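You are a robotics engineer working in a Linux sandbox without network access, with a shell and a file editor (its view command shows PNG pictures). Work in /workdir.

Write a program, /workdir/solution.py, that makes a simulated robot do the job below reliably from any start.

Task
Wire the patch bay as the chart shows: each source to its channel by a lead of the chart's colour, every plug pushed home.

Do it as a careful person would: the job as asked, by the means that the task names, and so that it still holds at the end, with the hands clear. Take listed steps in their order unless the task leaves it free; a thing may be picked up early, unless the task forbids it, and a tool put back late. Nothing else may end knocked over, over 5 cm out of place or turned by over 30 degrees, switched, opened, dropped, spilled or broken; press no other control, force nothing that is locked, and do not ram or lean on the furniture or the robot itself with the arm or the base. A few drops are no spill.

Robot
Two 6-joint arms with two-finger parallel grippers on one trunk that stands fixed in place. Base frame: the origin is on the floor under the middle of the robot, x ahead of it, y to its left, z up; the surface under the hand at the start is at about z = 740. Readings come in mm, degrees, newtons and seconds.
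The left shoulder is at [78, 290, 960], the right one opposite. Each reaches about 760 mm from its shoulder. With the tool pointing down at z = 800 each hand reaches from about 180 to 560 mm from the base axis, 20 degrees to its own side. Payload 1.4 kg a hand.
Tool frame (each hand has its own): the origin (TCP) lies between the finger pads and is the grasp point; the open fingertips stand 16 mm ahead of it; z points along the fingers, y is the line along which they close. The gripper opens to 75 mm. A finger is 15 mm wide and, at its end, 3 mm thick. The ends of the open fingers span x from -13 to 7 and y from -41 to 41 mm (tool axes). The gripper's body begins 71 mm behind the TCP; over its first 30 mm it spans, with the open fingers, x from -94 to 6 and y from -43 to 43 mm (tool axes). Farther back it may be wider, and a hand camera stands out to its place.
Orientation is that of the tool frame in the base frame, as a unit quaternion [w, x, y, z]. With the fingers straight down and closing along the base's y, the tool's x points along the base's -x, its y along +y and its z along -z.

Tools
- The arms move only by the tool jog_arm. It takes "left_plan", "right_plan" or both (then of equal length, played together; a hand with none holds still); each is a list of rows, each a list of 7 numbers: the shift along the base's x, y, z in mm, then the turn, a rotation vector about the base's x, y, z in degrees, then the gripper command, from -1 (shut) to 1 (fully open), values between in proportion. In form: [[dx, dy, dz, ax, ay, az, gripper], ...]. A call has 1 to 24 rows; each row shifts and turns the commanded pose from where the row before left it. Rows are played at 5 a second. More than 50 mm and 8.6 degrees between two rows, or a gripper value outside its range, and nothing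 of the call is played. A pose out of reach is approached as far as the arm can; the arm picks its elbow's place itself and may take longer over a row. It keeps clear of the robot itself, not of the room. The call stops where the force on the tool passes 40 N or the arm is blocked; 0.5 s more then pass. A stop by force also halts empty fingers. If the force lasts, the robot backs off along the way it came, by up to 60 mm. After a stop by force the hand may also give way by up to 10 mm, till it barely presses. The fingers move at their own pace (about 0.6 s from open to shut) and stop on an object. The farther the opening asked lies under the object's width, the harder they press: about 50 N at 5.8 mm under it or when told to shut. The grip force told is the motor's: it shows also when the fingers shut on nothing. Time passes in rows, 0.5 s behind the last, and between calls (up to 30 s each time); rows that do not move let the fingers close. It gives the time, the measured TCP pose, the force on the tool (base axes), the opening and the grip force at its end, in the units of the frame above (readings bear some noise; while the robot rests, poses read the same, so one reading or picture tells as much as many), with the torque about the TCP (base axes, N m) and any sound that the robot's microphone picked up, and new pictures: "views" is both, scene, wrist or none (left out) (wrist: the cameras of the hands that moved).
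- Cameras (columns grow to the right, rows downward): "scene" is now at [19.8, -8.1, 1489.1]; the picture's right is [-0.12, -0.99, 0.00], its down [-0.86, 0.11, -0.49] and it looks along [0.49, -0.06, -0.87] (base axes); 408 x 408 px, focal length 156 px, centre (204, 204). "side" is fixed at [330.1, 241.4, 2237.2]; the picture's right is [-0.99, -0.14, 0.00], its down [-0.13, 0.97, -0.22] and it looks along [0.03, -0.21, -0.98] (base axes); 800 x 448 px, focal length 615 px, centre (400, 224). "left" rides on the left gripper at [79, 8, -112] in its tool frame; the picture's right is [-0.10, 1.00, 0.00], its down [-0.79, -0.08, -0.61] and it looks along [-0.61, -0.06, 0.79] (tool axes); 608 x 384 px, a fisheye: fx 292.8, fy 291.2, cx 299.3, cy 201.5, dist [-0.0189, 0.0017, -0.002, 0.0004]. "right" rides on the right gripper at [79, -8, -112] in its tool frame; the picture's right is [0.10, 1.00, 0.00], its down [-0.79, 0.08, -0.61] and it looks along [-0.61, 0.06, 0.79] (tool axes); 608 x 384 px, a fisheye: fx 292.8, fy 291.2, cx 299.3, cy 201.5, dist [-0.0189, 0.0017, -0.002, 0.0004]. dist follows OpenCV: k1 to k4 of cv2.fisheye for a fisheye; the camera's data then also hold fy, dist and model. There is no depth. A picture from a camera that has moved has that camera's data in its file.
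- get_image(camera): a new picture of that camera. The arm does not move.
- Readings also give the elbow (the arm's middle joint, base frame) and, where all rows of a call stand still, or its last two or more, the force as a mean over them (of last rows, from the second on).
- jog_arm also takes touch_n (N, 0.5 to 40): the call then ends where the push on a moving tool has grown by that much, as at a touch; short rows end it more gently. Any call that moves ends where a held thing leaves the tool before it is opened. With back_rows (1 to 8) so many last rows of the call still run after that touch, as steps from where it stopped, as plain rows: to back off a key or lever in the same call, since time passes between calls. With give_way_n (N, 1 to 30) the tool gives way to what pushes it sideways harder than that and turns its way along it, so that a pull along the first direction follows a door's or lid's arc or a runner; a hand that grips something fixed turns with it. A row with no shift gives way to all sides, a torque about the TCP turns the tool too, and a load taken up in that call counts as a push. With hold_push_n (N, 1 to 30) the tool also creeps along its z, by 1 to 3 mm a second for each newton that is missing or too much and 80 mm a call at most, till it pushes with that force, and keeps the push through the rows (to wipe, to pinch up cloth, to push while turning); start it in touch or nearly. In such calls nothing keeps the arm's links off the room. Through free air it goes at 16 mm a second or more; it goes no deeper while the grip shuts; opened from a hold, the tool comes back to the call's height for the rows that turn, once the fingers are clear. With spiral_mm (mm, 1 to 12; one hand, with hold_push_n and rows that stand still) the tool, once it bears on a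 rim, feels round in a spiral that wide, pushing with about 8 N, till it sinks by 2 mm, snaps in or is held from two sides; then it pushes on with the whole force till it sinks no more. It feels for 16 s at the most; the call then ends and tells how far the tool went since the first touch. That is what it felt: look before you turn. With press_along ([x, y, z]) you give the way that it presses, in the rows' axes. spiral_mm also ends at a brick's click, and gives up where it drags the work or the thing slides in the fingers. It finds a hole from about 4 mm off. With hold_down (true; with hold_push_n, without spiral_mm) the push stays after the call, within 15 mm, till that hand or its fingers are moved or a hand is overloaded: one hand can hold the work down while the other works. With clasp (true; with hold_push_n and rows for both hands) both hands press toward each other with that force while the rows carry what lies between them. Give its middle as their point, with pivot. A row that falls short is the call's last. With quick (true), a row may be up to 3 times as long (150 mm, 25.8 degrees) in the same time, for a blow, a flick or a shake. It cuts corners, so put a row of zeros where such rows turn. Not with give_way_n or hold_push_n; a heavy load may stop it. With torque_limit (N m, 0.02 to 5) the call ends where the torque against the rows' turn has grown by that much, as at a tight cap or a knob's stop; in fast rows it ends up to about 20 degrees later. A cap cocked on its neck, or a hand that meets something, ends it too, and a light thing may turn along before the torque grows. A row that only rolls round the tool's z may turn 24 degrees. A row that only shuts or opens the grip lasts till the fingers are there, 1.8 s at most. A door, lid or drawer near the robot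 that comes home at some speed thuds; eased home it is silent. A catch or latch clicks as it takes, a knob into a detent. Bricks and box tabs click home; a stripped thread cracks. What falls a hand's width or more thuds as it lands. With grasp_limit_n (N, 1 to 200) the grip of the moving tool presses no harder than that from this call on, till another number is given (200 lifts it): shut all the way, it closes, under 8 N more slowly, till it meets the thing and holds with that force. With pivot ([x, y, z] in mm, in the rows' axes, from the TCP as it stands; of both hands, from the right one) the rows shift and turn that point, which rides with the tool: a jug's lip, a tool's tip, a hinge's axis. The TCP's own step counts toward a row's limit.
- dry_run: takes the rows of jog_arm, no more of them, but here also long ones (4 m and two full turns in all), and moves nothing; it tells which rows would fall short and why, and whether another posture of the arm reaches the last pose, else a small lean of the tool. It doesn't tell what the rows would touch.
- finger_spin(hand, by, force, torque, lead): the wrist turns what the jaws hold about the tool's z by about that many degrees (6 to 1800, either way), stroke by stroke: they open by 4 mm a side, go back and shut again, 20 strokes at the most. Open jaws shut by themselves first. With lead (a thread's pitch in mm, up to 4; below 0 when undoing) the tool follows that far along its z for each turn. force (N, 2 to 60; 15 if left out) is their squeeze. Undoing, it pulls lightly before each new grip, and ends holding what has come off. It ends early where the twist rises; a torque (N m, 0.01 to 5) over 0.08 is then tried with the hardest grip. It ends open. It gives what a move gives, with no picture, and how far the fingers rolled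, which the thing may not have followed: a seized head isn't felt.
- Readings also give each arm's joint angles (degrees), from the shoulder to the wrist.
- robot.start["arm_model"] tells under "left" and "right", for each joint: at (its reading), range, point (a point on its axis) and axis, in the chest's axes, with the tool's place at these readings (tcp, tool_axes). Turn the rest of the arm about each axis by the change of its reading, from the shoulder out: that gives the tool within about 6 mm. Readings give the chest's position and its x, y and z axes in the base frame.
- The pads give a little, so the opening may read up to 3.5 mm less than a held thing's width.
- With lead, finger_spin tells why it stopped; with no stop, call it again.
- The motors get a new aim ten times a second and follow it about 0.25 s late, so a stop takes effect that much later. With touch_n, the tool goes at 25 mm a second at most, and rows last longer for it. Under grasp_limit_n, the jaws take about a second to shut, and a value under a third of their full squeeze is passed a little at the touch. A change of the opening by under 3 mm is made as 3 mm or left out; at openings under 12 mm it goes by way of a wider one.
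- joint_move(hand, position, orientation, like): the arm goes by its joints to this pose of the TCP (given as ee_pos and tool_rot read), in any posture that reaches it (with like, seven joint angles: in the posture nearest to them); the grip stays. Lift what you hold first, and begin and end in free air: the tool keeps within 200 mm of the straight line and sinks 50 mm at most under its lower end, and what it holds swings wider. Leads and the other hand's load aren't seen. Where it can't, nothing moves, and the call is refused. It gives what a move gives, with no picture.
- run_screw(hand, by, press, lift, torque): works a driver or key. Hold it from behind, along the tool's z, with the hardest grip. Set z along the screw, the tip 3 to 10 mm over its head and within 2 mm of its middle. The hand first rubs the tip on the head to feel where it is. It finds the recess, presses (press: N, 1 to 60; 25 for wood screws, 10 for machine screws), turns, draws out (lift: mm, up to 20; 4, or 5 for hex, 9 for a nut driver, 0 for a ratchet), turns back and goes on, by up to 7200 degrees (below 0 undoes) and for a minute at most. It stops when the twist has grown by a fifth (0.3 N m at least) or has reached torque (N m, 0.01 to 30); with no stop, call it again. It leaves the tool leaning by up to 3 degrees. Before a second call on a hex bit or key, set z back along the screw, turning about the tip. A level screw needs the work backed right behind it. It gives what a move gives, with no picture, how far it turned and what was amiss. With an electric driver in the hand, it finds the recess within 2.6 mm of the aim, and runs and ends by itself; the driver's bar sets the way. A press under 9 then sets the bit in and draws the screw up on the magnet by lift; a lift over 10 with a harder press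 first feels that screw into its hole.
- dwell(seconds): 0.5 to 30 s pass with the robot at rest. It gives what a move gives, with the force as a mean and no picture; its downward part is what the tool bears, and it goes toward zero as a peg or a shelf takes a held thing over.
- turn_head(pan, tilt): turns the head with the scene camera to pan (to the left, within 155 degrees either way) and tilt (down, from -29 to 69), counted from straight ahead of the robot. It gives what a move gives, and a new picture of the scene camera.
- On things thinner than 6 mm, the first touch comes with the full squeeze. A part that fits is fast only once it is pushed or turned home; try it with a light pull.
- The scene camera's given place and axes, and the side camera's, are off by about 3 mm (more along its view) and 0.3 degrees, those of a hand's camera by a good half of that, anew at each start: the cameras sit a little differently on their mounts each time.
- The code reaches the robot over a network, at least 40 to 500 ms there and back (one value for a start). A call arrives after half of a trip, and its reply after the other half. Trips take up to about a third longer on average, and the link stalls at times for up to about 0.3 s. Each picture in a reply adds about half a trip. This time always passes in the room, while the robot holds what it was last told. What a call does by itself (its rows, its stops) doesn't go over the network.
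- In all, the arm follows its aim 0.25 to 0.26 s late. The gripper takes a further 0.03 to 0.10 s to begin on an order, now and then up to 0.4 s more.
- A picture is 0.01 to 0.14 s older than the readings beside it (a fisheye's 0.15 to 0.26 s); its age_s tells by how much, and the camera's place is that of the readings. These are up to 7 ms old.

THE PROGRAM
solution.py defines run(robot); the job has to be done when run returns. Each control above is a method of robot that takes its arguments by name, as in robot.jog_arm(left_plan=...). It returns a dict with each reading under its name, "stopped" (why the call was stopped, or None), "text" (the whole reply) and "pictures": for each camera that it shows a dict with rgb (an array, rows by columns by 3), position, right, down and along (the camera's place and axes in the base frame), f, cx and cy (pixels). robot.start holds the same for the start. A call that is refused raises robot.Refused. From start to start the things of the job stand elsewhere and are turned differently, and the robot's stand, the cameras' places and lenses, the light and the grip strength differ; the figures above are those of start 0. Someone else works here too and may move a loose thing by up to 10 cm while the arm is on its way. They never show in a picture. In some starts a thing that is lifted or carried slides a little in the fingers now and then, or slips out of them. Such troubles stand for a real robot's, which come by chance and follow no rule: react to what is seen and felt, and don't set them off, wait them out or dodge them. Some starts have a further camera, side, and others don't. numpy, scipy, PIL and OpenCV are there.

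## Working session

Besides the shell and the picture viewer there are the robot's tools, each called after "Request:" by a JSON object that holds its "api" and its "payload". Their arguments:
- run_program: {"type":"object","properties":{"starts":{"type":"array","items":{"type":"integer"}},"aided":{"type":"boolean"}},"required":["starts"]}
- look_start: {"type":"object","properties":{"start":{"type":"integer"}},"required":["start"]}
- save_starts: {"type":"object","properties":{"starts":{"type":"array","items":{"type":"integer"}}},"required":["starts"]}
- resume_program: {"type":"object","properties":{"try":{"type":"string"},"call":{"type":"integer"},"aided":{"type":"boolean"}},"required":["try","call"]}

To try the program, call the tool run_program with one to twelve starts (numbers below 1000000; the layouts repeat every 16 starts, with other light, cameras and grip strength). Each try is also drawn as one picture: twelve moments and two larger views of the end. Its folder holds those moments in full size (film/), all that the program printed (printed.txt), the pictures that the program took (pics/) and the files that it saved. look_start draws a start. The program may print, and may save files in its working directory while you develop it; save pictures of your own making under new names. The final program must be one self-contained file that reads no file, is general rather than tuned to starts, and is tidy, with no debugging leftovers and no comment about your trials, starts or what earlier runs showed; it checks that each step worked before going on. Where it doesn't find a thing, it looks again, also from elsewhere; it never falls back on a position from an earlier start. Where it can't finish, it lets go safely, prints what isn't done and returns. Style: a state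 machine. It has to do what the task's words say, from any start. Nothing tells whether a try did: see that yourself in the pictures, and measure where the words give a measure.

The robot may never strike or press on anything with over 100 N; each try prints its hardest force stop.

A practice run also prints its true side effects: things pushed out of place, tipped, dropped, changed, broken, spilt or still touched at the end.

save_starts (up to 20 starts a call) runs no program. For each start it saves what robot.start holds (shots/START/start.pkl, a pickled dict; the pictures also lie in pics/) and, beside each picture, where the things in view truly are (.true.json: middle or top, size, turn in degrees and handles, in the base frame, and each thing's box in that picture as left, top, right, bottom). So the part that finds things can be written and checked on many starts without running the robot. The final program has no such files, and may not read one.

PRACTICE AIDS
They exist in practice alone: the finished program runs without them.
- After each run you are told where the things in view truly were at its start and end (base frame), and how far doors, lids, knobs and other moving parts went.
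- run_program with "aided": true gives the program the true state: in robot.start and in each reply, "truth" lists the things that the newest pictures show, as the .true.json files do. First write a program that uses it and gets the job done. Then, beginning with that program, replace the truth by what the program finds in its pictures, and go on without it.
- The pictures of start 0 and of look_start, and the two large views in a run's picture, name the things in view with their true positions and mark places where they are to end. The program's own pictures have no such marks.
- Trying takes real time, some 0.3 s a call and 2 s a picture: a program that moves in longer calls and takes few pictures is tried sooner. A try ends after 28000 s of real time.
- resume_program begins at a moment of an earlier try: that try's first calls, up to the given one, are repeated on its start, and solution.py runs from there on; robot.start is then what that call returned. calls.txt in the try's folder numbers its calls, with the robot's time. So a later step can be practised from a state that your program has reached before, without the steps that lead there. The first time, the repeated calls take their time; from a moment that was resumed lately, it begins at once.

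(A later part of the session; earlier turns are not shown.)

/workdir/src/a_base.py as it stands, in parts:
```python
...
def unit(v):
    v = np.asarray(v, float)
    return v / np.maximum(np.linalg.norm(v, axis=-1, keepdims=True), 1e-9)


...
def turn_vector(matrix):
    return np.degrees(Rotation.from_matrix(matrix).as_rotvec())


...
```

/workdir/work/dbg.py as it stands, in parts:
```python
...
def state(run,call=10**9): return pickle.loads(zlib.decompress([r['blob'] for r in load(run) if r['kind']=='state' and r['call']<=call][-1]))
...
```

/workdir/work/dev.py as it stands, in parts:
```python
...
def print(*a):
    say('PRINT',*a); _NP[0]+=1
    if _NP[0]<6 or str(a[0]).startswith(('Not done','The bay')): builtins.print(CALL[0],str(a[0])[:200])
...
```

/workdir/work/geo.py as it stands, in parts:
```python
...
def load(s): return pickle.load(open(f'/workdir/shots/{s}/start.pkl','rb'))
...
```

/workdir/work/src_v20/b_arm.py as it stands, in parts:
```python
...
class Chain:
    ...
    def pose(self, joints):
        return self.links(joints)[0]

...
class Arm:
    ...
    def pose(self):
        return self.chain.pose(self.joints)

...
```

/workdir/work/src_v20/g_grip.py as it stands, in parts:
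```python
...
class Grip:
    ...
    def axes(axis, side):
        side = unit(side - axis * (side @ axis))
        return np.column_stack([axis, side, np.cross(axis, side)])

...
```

```bash
cd /workdir && grep -E '^\[(48[6-9]|49[0-4]) ' runs/020_start3/out.txt | cut -c1-220;  grep -E '^\[(7[7-9]|8[0-5]|9[5-9]|10[0-2]) ' runs/020_start5/out.txt | cut -c1-300; ls shots | head -30; ls shots/7 shots/7/pics; python3 -c "
import json;d=json.load(open('/workdir/shots/7/pics/000_scene.true.json'));print(str(d)[:1500])"
```

```text
[486 1351s]   r check_state/release/follow [ 449.3 -257.2  835.4] [ 1.2 40.7 49. ] lag [-0.5 -2.   1.4  1.2 -0.8 -1.4] F [3.05, 0.28, -3.2] w 20.9 PIC  
[486 1351s] DEPTH 17 29.316599969276183
[486 1351s] STATE plan_state
[486 1351s] MOVE U3r+0 right red  from (137,-312,79) grip (42.0, -7, -10) cost 1.6 land (-135,193,60) cpu 0.3
[486 1351s] STATE pick_state
[487 1357s]   r pick/travel/move/follow [ 441.4 -333.5  902.7] [59.3 41.7  4.3] lag [-0.4 -2.1  1.7 -0.2 -0.7 -1.8] F [1.5, 0.4, -0.6] w 31.9   
[488 1360s]   r pick/travel/move/follow [ 631.6 -350.7  807.7] [70.6 42.6 -6.8] lag [ 0.6 -3.5 10.5 -6.1  1.1  0.7] F [0.04, -0.61, 1.72] w 31.9 PIC  
[489 1363s]   r pick_state/pick/settle [ 604.6 -349.3  756.3] [68.7 43.8 -0.8] lag [-0.2 -2.7  4.2 -5.4  2.8 -0.9] F [0.9, -0.7, 6.9] w 32.1   
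[490 1365s]   r pick_state/pick/move/follow [ 605.1 -348.8  756.3] [68.9 43.8 -2.3] lag [ 0.5 -1.1  1.9 -5.7  3.6 -1.7] F [2.6, -3.8, 9.1] w 32.3   
[491 1366s]   r pick_state/pick/press [ 604.6 -350.   757.3] [68.6 43.9 -2.3] lag [ 0.1  0.8  1.7 -1.1  2.4 -1. ] F [-9.7, 3.3, 9.3] w 32.1   
[492 1367s]   r pick_state/pick/grip [ 600.6 -349.3  756.4] [68.8 43.9 -1. ] lag [ 0.2  0.3  2.8 -3.   2.5 -0.8] F [-9.87, 2.8, 9.65] w 12.3   
[493 1369s]   r pick_state/pick/follow [ 612.7 -355.3  766.5] [69.4 38.8 -4.9] lag [ 0.6 -4.  -1.2  2.2 -0.4  0.7] F [1.4, -0.8, -2.36] w 12.0 PIC  
[493 1369s] PICKED red [ 628.6 -344.8  746.8] 80 (42.0, -7, -10) w 12.0 [-5.2  1.5 -1. ] pitch -1.7 yaw -0.0 q 0.79 bite 6.2
[493 1369s] STATE carry_state
[494 1374s]   r carry_state/carry/move/follow [ 550.  -428.2 1165.5] [-13.3  63.7  -0.6] lag [ 1.1  1.3 -8.3  6.1  2.2  1.1] F [-1.9, -0.1, -3.8] w 12.0   
[77 260s]   r check_state/release/follow [ 421.4 -125.9  858.2] [ 5.1 38.1  0.7] lag [ 0.  -1.5 -0.6  0.8  0.4  0.4] F [0.88, -0.51, -2.76] w 21.4 PIC  
[77 260s] DEPTH 16 31.03690493441337
[77 260s] STATE plan_state
[77 260s] MOVE L7l+0 left yellow  from (210,299,-96) grip (42.0, 7, 30) cost 1.7 land (-120,111,62) cpu 1.5
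[77 260s] STATE pick_state
[78 267s]   r step_aside/travel/move/follow [ 296.2 -480.3 1008.7] [-15.4  14.7   0.3] lag [-0.2  1.2 -1.7  1.3 -0.6 -0.6] F [-2.9, 2.3, -2.4] w 21.4   
[79 270s]   l pick/travel/move/follow [421.8 333.1 904.4] [-56.8  39.6   6.1] lag [ 0.3  0.6 -1.5 -0.1 -1.7 -1.6] F [-4.0, -1.5, -0.6] w 41.3   
[80 274s]   l pick/travel/move/follow [654.5 322.2 804. ] [-61.8  42.    7.1] lag [ 0.4  1.4  0.6 -0.5  0.6  0.4] F [0.37, 1.05, 1.5] w 41.3 PIC  
[81 277s]   l pick_state/pick/settle [651.6 332.2 770.8] [-58.7  42.2   6.7] lag [-0.3  1.   0.5 -0.6  1.  -0.4] F [-1.7, -1.6, 1.7] w 41.3   
[82 278s]   l pick_state/pick/move/follow [651.2 330.2 760. ] [-58.8  41.7   6.5] lag [ 0.4  1.3  0.8 -1.9  0.9  0.7] F [-9.6, -1.4, 3.3] w 41.2   
[83 280s]   l pick_state/pick/press [654.  330.9 760.6] [-58.6  41.9   7.1] lag [0.5 1.6 1.2 0.1 1.6 0.5] F [2.0, 2.4, 3.7] w 41.2   
[84 282s]   l pick_state/pick/grip [648.6 328.  759. ] [-57.8  41.8   5.1] lag [ 0.4  1.8  0.8 -0.2  1.9  0.1] F [1.29, 1.07, 4.09] w 12.2   
[85 284s]   l pick_state/pick/follow [655.2 320.9 792. ] [-58.9  41.4   6. ] lag [ 0.3 -2.3 -0.8  0.7  0.8 -0.5] F [1.23, 0.48, -2.89] w 12.2 PIC  
[85 284s] PICKED yellow [657.1 319.9 747.1] -92 (42.0, 7, 30) w 12.2 [-3.6 -0.2 -1.6] pitch 2.1 yaw 0.5 q 0.79 bite 5.2
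[85 284s] STATE carry_state
[95 321s]   r seat/hold_bay/move/follow [ 531.7 -186.3  853.9] [69.1  9.2  0.8] lag [-0.6  1.4  0.3 -2.1  0.5  0.5] F [0.9, 2.2, 6.2] w 0.0   
[96 323s]   r seat_state/seat/hold_bay/press [ 527.4 -187.4  845.1] [66.6  7.6  1.6] lag [-0.1  9.3  5.4 -1.6 -0.7 -0.8] F [-1.7, 0.8, 27.8] w 0.0   
[97 327s]   l seat_state/seat/press [451.6 -80.1 787. ] [ 4.  40.1  1.4] lag [ -4.   -0.5  -1.6 -10.3  10.9   0.6] F [-11.01, -3.12, -0.41] w 12.1 PIC  
[97 327s] TIP 15 [26.5 -0.5 -0. ] held [-7.   0.  -0.6] pitch 1.3 yaw -0.6 q 0.72 dir [-1.  -0.4] bay [473.9   9.9 792.8] 4.0
[98 332s]   l seat_state/seat/press [460.1 -78.1 787.1] [ 3.7 39.   1.9] lag [ -5.7  -1.3  -1.4 -17.2  14.7   0.5] F [-18.38, -3.04, 0.23] w 12.1 PIC  
[98 332s] TIP 15 [32.5 -0.7 -0.1] held [-6.6 -0.  -0.9] pitch 3.5 yaw -0.3 q 0.71 dir [-1.4  1.1] bay [476.2  11.5 793.1] 4.2
[99 336s]   l seat_state/seat/press [462.  -78.6 787.6] [ 4.6 37.   1.3] lag [ -6.4  -1.1  -1.9 -19.5  15.8  -0.1] F [-23.46, 0.08, 1.19] w 12.0 PIC  
[99 336s] TIP 15 [33.2 -1.1 -0.2] held [-6.2 -0.2 -1.1] pitch 5.9 yaw -0.1 q 0.70 dir [-2.4  1.6] bay [474.9  11.3 791.9] 5.8
[100 338s]   l seat_state/seat/relax [460.7 -79.5 787.2] [ 4.  36.9  1.5] lag [ -5.5  -0.9  -1.6 -16.1  13.3  -0. ] F [-17.9, -3.1, 1.9] w 12.0   ['left hand out of reach, approached as far as the arm can: row 1 (row 1: the arm would meet the other arm; short by 4.0 mm and 1.0 degrees)']
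[100 338s] PRINT SEAT: the left arm: the arm would meet the other arm
[100 338s] STATE recover_state
[101 339s]   l recover_state/relax [460.6 -79.6 787.1] [ 4.1 36.9  1.4] lag [ -5.5  -0.9  -1.6 -16.1  13.2  -0.1] F [-17.7, -2.2, 2.4] w 12.0   ['left hand out of reach, approached as far as the arm can: row 1 (row 1: the arm would meet the other arm; short by 24.0 mm and 5.0 degrees)']
[101 339s] PRINT RECOVER: the left arm: the arm would meet the other arm
[101 339s] STATE recover_state
[102 340s]   l recover_state/relax [460.6 -79.6 787.1] [ 4.1 36.9  1.4] lag [ -5.5  -0.9  -1.6 -16.1  13.2  -0.1] F [-17.5, -2.0, 1.7] w 12.0   ['left hand out of reach, approached as far as the arm can: row 1 (row 1: the arm would meet the other arm; short by 25.0 mm and 5.0 degrees)']
[102 340s] PRINT RECOVER: the left arm: the arm would meet the other arm
[102 340s] STATE recover_state
0
1
10
11
12
13
14
15
2
3
4
5
6
7
8
9
shots/7:
pics
start.pkl

shots/7/pics:
000_left.json
000_left.png
000_left.true.json
000_right.json
000_right.png
000_right.true.json
000_scene.json
000_scene.png
000_scene.true.json
000_side.json
000_side.png
000_side.true.json
{'time_s': 0.0, 'things': [{'name': 'red patch lead', 'centre': [544.0, 391.0, 744.0], 'corners': [[518.0, 327.0, 749.0], [556.0, 318.0, 747.0], [570.0, 438.0, 742.0], [536.0, 444.0, 742.0]], 'top_z': 749.0, 'box': [124, 315, 159, 379]}, {'name': 'red patch plug', 'centre': [551.0, 282.0, 747.0], 'size': [14.0, 14.0, 76.0], 'yaw': 53.0, 'tilt': 90, 'foot_top_z': [740.0, 754.0], 'box': [140, 284, 151, 316]}, {'name': 'red patch plug', 'centre': [518.0, 291.0, 747.0], 'size': [14.0, 14.0, 76.0], 'yaw': -122.0, 'tilt': 88, 'foot_top_z': [739.0, 756.0], 'box': [156, 288, 164, 320]}, {'name': 'red patch lead', 'centre': [339.0, -335.0, 743.0], 'corners':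 [[315.0, -389.0, 742.0], [342.0, -395.0, 742.0], [369.0, -269.0, 747.0], [329.0, -263.0, 747.0]], 'top_z': 747.0, 'box': [229, 109, 248, 135]}, {'name': 'red patch plug', 'centre': [374.0, -233.0, 747.0], 'size': [14.0, 14.0, 76.0], 'yaw': 111.0, 'tilt': 90, 'foot_top_z': [740.0, 754.0], 'box': [225, 134, 232, 152]}, {'name': 'red patch plug', 'centre': [334.0, -227.0, 747.0], 'size': [14.0, 14.0, 76.0], 'yaw': 137.0, 'tilt': 90, 'foot_top_z': [740.0, 754.0], 'box': [239, 135, 245, 153]}, {'name': 'red patch lead', 'centre': [673.0, -410.0, 743.0], 'corners': [[622.0, -359.0, 747.0], [686.0, -469.0, 742.0], [711.0, -457.0, 742.0], [657.0, -340.0, 747.0]], 'top_z': 747.0, 'box': [126, 92, 149, 113]}, {'name': 'red patch plug', 'centre': [639.0, -308.0, 747.0], 'size': [14.0, 14.0, 76.0], 'yaw': 148.0, 'tilt': 90, 'foot_top_z': [740
```

```bash
cd /workdir && cat > work/t57.py <<'E'
exec(open('/workdir/work/dbg.py').read())
for run,C in (('020_start0',range(246,257)),('020_start3',range(487,495))):
    job=state(run,30); a=job.right
    for r in load(run,set(C)):
        if r['kind']=='call' and r['hand']=='right':
            p,q=a.chain.pose(r['aim']),a.chain.pose(r['reading'])
            print(r['call'],r['who'][-1],'read',r['reading'].round(1),'aim',r['aim'].round(1),'d',(p.origin-q.origin).round(1),turn_vector(p.axes@q.axes.T).round(1))
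    print(a.offsets)
p=a.chain.points;h=a.chain.hinges
u,f=(v-h[1]*(v@h[1]) for v in (p[2]-p[1],p[3]-p[2])); print(np.linalg.norm(u),np.linalg.norm(f),np.degrees(np.arccos(unit(u)@unit(f))),a.chain.zero)
# lag versus elbow angle in free travel
rows=[]
for d in sorted(glob.glob('/workdir/runs/020_*')):
    for r in load(d):
        if r['kind']=='call' and 'travel' in r['who'] and r['view'] is not None: rows.append([r['reading'][2],*(r['aim']-r['reading'])])
rows=np.array(rows)
for lo in range(10,130,10):
    m=(rows[:,0]>=lo)&(rows[:,0]<lo+10)
    if m.any(): print(lo,m.sum(),rows[m,1:].mean(0).round(1),np.abs(rows[m,1:]).max(0).round(1))
E
timeout 300 python3 work/t57.py; timeout 200 python3 work/t55.py 020 | tail -27 | cut -c1-150
```

```text
246 follow read [-30.6  25.9  92.5  57.5  45.6 -99.9] aim [ -30.8   25.5   94.2   57.7   45.3 -101. ] d [-6.7  3.9 -4.7] [0.5 0.4 0.7]
247 follow read [-21.1  74.   31.   63.9  46.3 -87.6] aim [-20.4  71.1  39.3  58.5  48.1 -85.9] d [ -6.1   4.7 -13.4] [-1.   1.6 -0.9]
248 relax read [-21.1  77.   27.1  66.6  46.3 -87.8] aim [-21.1  74.   31.   63.9  46.3 -87.6] d [ 2.9 -0.5 10.7] [-0.6 -1.5 -0.1]
249 relax read [-21.1  81.3  21.2  70.3  46.1 -88.1] aim [-21.1  77.   27.1  66.6  46.3 -87.8] d [ 3.8 -2.1 13.3] [-0.8 -1.7 -0.3]
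250 grip read [-21.1  82.1  19.2  71.5  46.1 -88.1] aim [-21.1  77.   27.1  66.6  46.3 -87.8] d [ 3.5 -1.9 11.7] [-0.8 -1.7 -0.3]
251 follow read [-20.9  83.8  18.4  71.3  45.9 -88.3] aim [-20.6  81.4  21.8  69.5  46.9 -87.3] d [1.  0.7 5.5] [-0.9  0.2 -0.4]
252 relax read [-21.2  86.   15.7  72.9  45.8 -89. ] aim [-20.9  83.8  18.4  71.3  45.9 -88.3] d [3.2 1.2 8.2] [-0.3 -0.6 -0.3]
253 relax read [-21.3  85.2  17.3  71.9  45.  -89.6] aim [-21.2  86.   15.7  72.9  45.8 -89. ] d [-1.  -0.4 -1. ] [-0.5  0.8 -0.4]
254 grip read [-21.3  85.2  17.3  71.9  45.  -89.6] aim [-21.2  86.   15.7  72.9  45.8 -89. ] d [-1.  -0.4 -1. ] [-0.5  0.8 -0.4]
255 follow read [-21.2  83.9  20.2  70.3  44.9 -89.4] aim [-20.9  86.1  16.5  71.7  45.8 -88.9] d [ 0.6  0.4 -4.8] [-0.6  0.6 -0.2]
256 relax read [-21.7  84.1  20.6  70.1  42.7 -90. ] aim [-21.2  83.9  20.2  70.3  44.9 -89.4] d [-0.1 -0.7 -0.6] [-2.   0.9 -0.1]
[ 0.   -0.39  0.8   1.93  1.51  1.06]
487 follow read [-17.5  21.6  99.8  50.1  48.4 -70.9] aim [-17.8  19.5 101.5  49.8  47.8 -72.7] d [-4.5  0.5  6. ] [-0.1 -1.9  1.1]
488 follow read [-13.3  73.6  31.   62.   49.4 -78. ] aim [-12.7  70.1  41.5  55.9  50.4 -77.2] d [-10.8   5.2 -17.5] [-0.6  1.5 -0.2]
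489 settle read [-14.5  72.7  44.4  54.2  47.7 -79.1] aim [-14.6  70.   48.6  48.8  50.4 -80. ] d [  8.4 -11.5   3.8] [-3.9 -3.6 -0. ]
490 follow read [-14.1  70.8  48.3  50.7  47.8 -79.3] aim [-13.6  69.7  50.3  45.1  51.4 -80.9] d [16.2 -9.   0.3] [-5.1 -4.8  1. ]
491 press read [-14.4  70.7  48.7  50.6  47.8 -79.1] aim [-14.3  71.6  50.5  49.5  50.1 -80.1] d [ -8.1  -3.6 -18.5] [-2.2  1.4  0.5]
492 grip read [-14.4  71.3  47.7  52.5  47.6 -79.4] aim [-14.3  71.6  50.5  49.5  50.1 -80.1] d [ -4.2  -4.5 -17.7] [-2.6  0.2  0.4]
493 follow read [-13.1  70.   46.2  52.9  52.1 -76.6] aim [-12.5  65.9  45.   55.1  51.7 -75.9] d [ 9.2  4.6 42.7] [-0.1 -2.7  0.1]
494 follow read [-15.3  12.6  69.4  34.8  89.7   2.1] aim [-14.3  13.9  61.   40.9  92.    3.3] d [-3.8  4.9 29.5] [-0.2 -0.9 -1.4]
[ 0.56 -0.18  0.24  0.1  -0.28 -1.95]
264.00340591045733 252.24256209395287 80.34113950577634 [-30.71   6.31  94.1   79.6   90.29 -30.17]
30 11 [ 0.3  0.4  1.8 -1.4  0.4  0.5] [ 0.7  3.5 10.5  6.1  1.8  1.7]
40 23 [ 0.2  1.1  0.2 -0.2  0.3  0.3] [1.7 2.6 4.2 3.3 3.4 1.3]
50 38 [ 0.   0.9 -0.5  0.3 -0.2  0.2] [0.8 2.  5.7 4.3 2.1 1.2]
60 46 [ 0.   0.9 -0.9  0.6 -0.2  0.1] [ 1.2  5.3 13.1  8.5  3.4  1.3]
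70 52 [ 0.   1.1 -1.   0.5 -0.  -0.2] [1.  2.  3.5 2.7 2.1 1.3]
80 36 [-0.   1.  -0.6  0.2 -0.1 -0.1] [0.7 2.6 2.8 3.  1.1 1.4]
90 43 [ 0.1  0.7 -0.1 -0.3 -0.  -0.2] [1.2 1.8 2.9 4.8 2.1 1.7]
100 22 [ 0.1  0.9  0.2 -0.3  0.   0. ] [1.2 2.3 2.8 4.2 2.6 1.8]
110 17 [-0.   1.1 -0.1 -0.   0.1  0. ] [0.8 2.1 2.  2.4 2.4 2.3]
120 38 [ 0.1  0.7  0.5 -0.8 -0.  -0.1] [0.9 2.2 2.6 2.4 2.6 1.1]
path 84 end 84 (23, 16) False t0 100 relax
path 84 end 87 (23, 16) False t0 99 relax
path 84 end 85 (23, 17) False t0 153 relax
path 85 end 88 (23, 17) False t0 152 relax
path 86 end 127 (23, 14) False t0 150 press
path 87 end 133 (29, 13) False t0 98 press
path 87 end 87 (23, 11) False 12 249 press
path 88 end 122 (29, 15) False t0 151 press
path 88 end 125 (23, 11) False t0 97 press
path 88 end 97 (21, 9) False t7 167 press
path 88 end 89 (23, 11) False t7 166 press
path 89 end 91 (21, 13) False 12 168 press
path 89 end 99 (29, 16) False 12 169 press
path 89 end 92 (21, 9) False 12 250 press
path 90 end 98 (21, 10) False t7 70 press
path 90 end 92 (23, 14) False t7 69 press
path 90 end 105 (20, 8) False t7 168 press
path 91 end 98 (20, 8) False 12 251 press
path 93 end 102 (29, 15) False t7 71 press
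path 96 end 109 (29, 16) True t5 100 relax
path 96 end 104 (29, 15) False t5 98 press
path 96 end 108 (29, 17) False t7 295 press
path 96 end 102 (21, 14) False t7 294 press
path 96 end 97 (29, 15) False t5 99 press
path 97 end 103 (21, 13) False t5 97 press
path 121 end 121 (11, 10) True t0 393 press
path 125 end 125 (11, 10) True t0 409 press
```

```bash
cd /workdir && timeout 200 python3 work/t55.py 020 | head -35 | cut -c1-130; grep -h "blocked" runs/020_start11/out.txt | head -2 | cut -c1-500
```

```text
177 mm 33.3 deg False t0 178 right [ -1.  -1.  -8. -24.   2.  -1.] [-20.23, 1.79, 0.86]
177 mm 33.8 deg True 11 229 right [  1.  -0.  -8. -26.  -2.   1.] [-0.5, 0.0, 0.4]
176 mm 33.2 deg False 11 315 right [ -1.  -1.  -8. -24.   3.  -1.] [-21.75, 3.33, 2.75]
176 mm 33.5 deg True 11 289 right [  1.  -1.  -8. -25.  -2.   0.] [-1.6, 0.7, 0.0]
176 mm 33.6 deg False t0 236 right [ -1.  -0.  -8. -25.   3.  -1.] [-16.11, 1.91, -3.29]
176 mm 33.3 deg True t3 383 right [ -2.  -1.  -8. -24.   5.  -0.] [-0.2, 0.8, -0.7]
176 mm 34.0 deg False t7 322 right [ -3.  -1.  -8. -25.   6.  -1.] [-22.31, 4.17, 1.51]
176 mm 33.4 deg False 11 286 right [  1.  -1.  -8. -25.  -0.   0.] [-17.41, 1.89, -3.65]
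176 mm 34.0 deg False 11 465 right [ -3.  -1.  -8. -24.   8.  -1.] [-18.52, 3.64, -1.7]
176 mm 33.4 deg True 11 398 right [ -2.  -1.  -8. -25.   3.  -1.] [-1.0, 1.0, -0.5]
175 mm 33.3 deg False 11 258 right [ -1.  -1.  -8. -24.   1.  -1.] [-15.6, 2.49, -4.42]
175 mm 33.6 deg False t7 238 right [ -2.  -2.  -7. -24.   6.  -1.] [-18.9, 3.82, -1.98]
175 mm 33.2 deg False t3 279 right [ -2.  -1.  -8. -24.   3.  -0.] [-20.24, 0.49, -0.29]
175 mm 33.8 deg False 11 574 left [ -5.  -1.  -7. -22.  13.  -1.] [-18.51, 0.35, -1.55]
175 mm 32.9 deg False t0 70 right [ -2.  -1.  -8. -23.   5.  -1.] [-19.33, 2.33, -0.51]
175 mm 32.9 deg False t0 179 right [ -1.  -1.  -8. -24.   2.  -1.] [-20.92, 1.12, 2.57]
175 mm 32.8 deg True 11 316 right [ -1.  -1.  -8. -24.   3.  -1.] [-1.3, 1.6, 1.7]
175 mm 33.0 deg False t7 516 left [ -2.  -1.  -8. -23.   5.  -1.] [-22.17, 2.12, 1.18]
174 mm 33.0 deg True t3 438 right [ -2.  -1.  -8. -24.   5.  -1.] [-0.7, 1.4, 0.4]
174 mm 33.6 deg False 12 139 left [ -2.  -0.  -8. -25.   4.  -1.] [-17.14, 3.29, -3.69]
174 mm 33.3 deg True t0 237 right [ -1.  -0.  -8. -25.   3.  -1.] [0.8, 2.1, -1.1]
174 mm 33.8 deg False 11 464 right [ -3.  -1.  -8. -24.   8.  -1.] [-17.02, 3.41, -4.14]
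174 mm 33.5 deg True 11 127 right [ -1.  -2.  -8. -24.  -0.  -1.] [-0.9, 2.0, 0.7]
174 mm 32.9 deg False t0 71 right [ -2.  -1.  -8. -24.   5.  -1.] [-19.47, 1.9, -1.56]
174 mm 33.2 deg False 11 288 right [  1.  -1.  -7. -25.  -1.   0.] [-16.11, 1.01, -3.31]
174 mm 32.6 deg False t0 177 right [ -1.  -1.  -8. -24.   2.  -1.] [-17.99, 1.68, 0.21]
174 mm 33.2 deg False 11 228 right [  1.  -0.  -8. -25.  -1.   1.] [-17.21, 1.86, -2.02]
173 mm 33.4 deg False 11 466 right [ -3.  -1.  -8. -23.   7.  -1.] [-20.26, 3.74, -0.76]
173 mm 33.3 deg False t7 235 right [ -2.  -2.  -7. -23.   6.  -1.] [-21.46, 3.21, -0.03]
173 mm 33.1 deg False t0 282 right [ -3.  -1.  -8. -23.   6.  -1.] [-22.89, 2.27, 1.24]
173 mm 32.6 deg False t3 382 right [ -2.  -1.  -8. -23.   5.  -1.] [-22.64, 0.37, 1.87]
173 mm 33.6 deg False 11 431 right [ -5.  -2.  -7. -21.  12.  -1.] [-18.58, 5.12, -3.82]
173 mm 32.7 deg False t3 278 right [ -2.  -1.  -8. -24.   3.  -0.] [-16.51, 1.2, -4.3]
173 mm 32.9 deg False 11 287 right [  1.  -1.  -7. -24.  -1.   0.] [-16.87, 0.99, -2.62]
[(172, 33)] max deg unblocked [(np.float64(33.6), 175), (np.float64(33.6), 176), (np.float64(33.8), 174), (np.float64(33.8), 175),
[127 377s]   r seat_state/seat/press [ 414.7 -312.8  784.3] [ -3.9  36.4 -20. ] lag [ -0.4  -1.6  -7.7 -25.9   0.1   0.4] F [-0.9, 2.0, 0.7] w 12.2 PIC stopped in row 10 (right hand): the arm was blocked; the commanded pose is now the measured one 
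[127 377s] PRINT SEAT: the right arm: stopped in row 10 (right hand): the arm was blocked; the commanded pose is now the measured one
```

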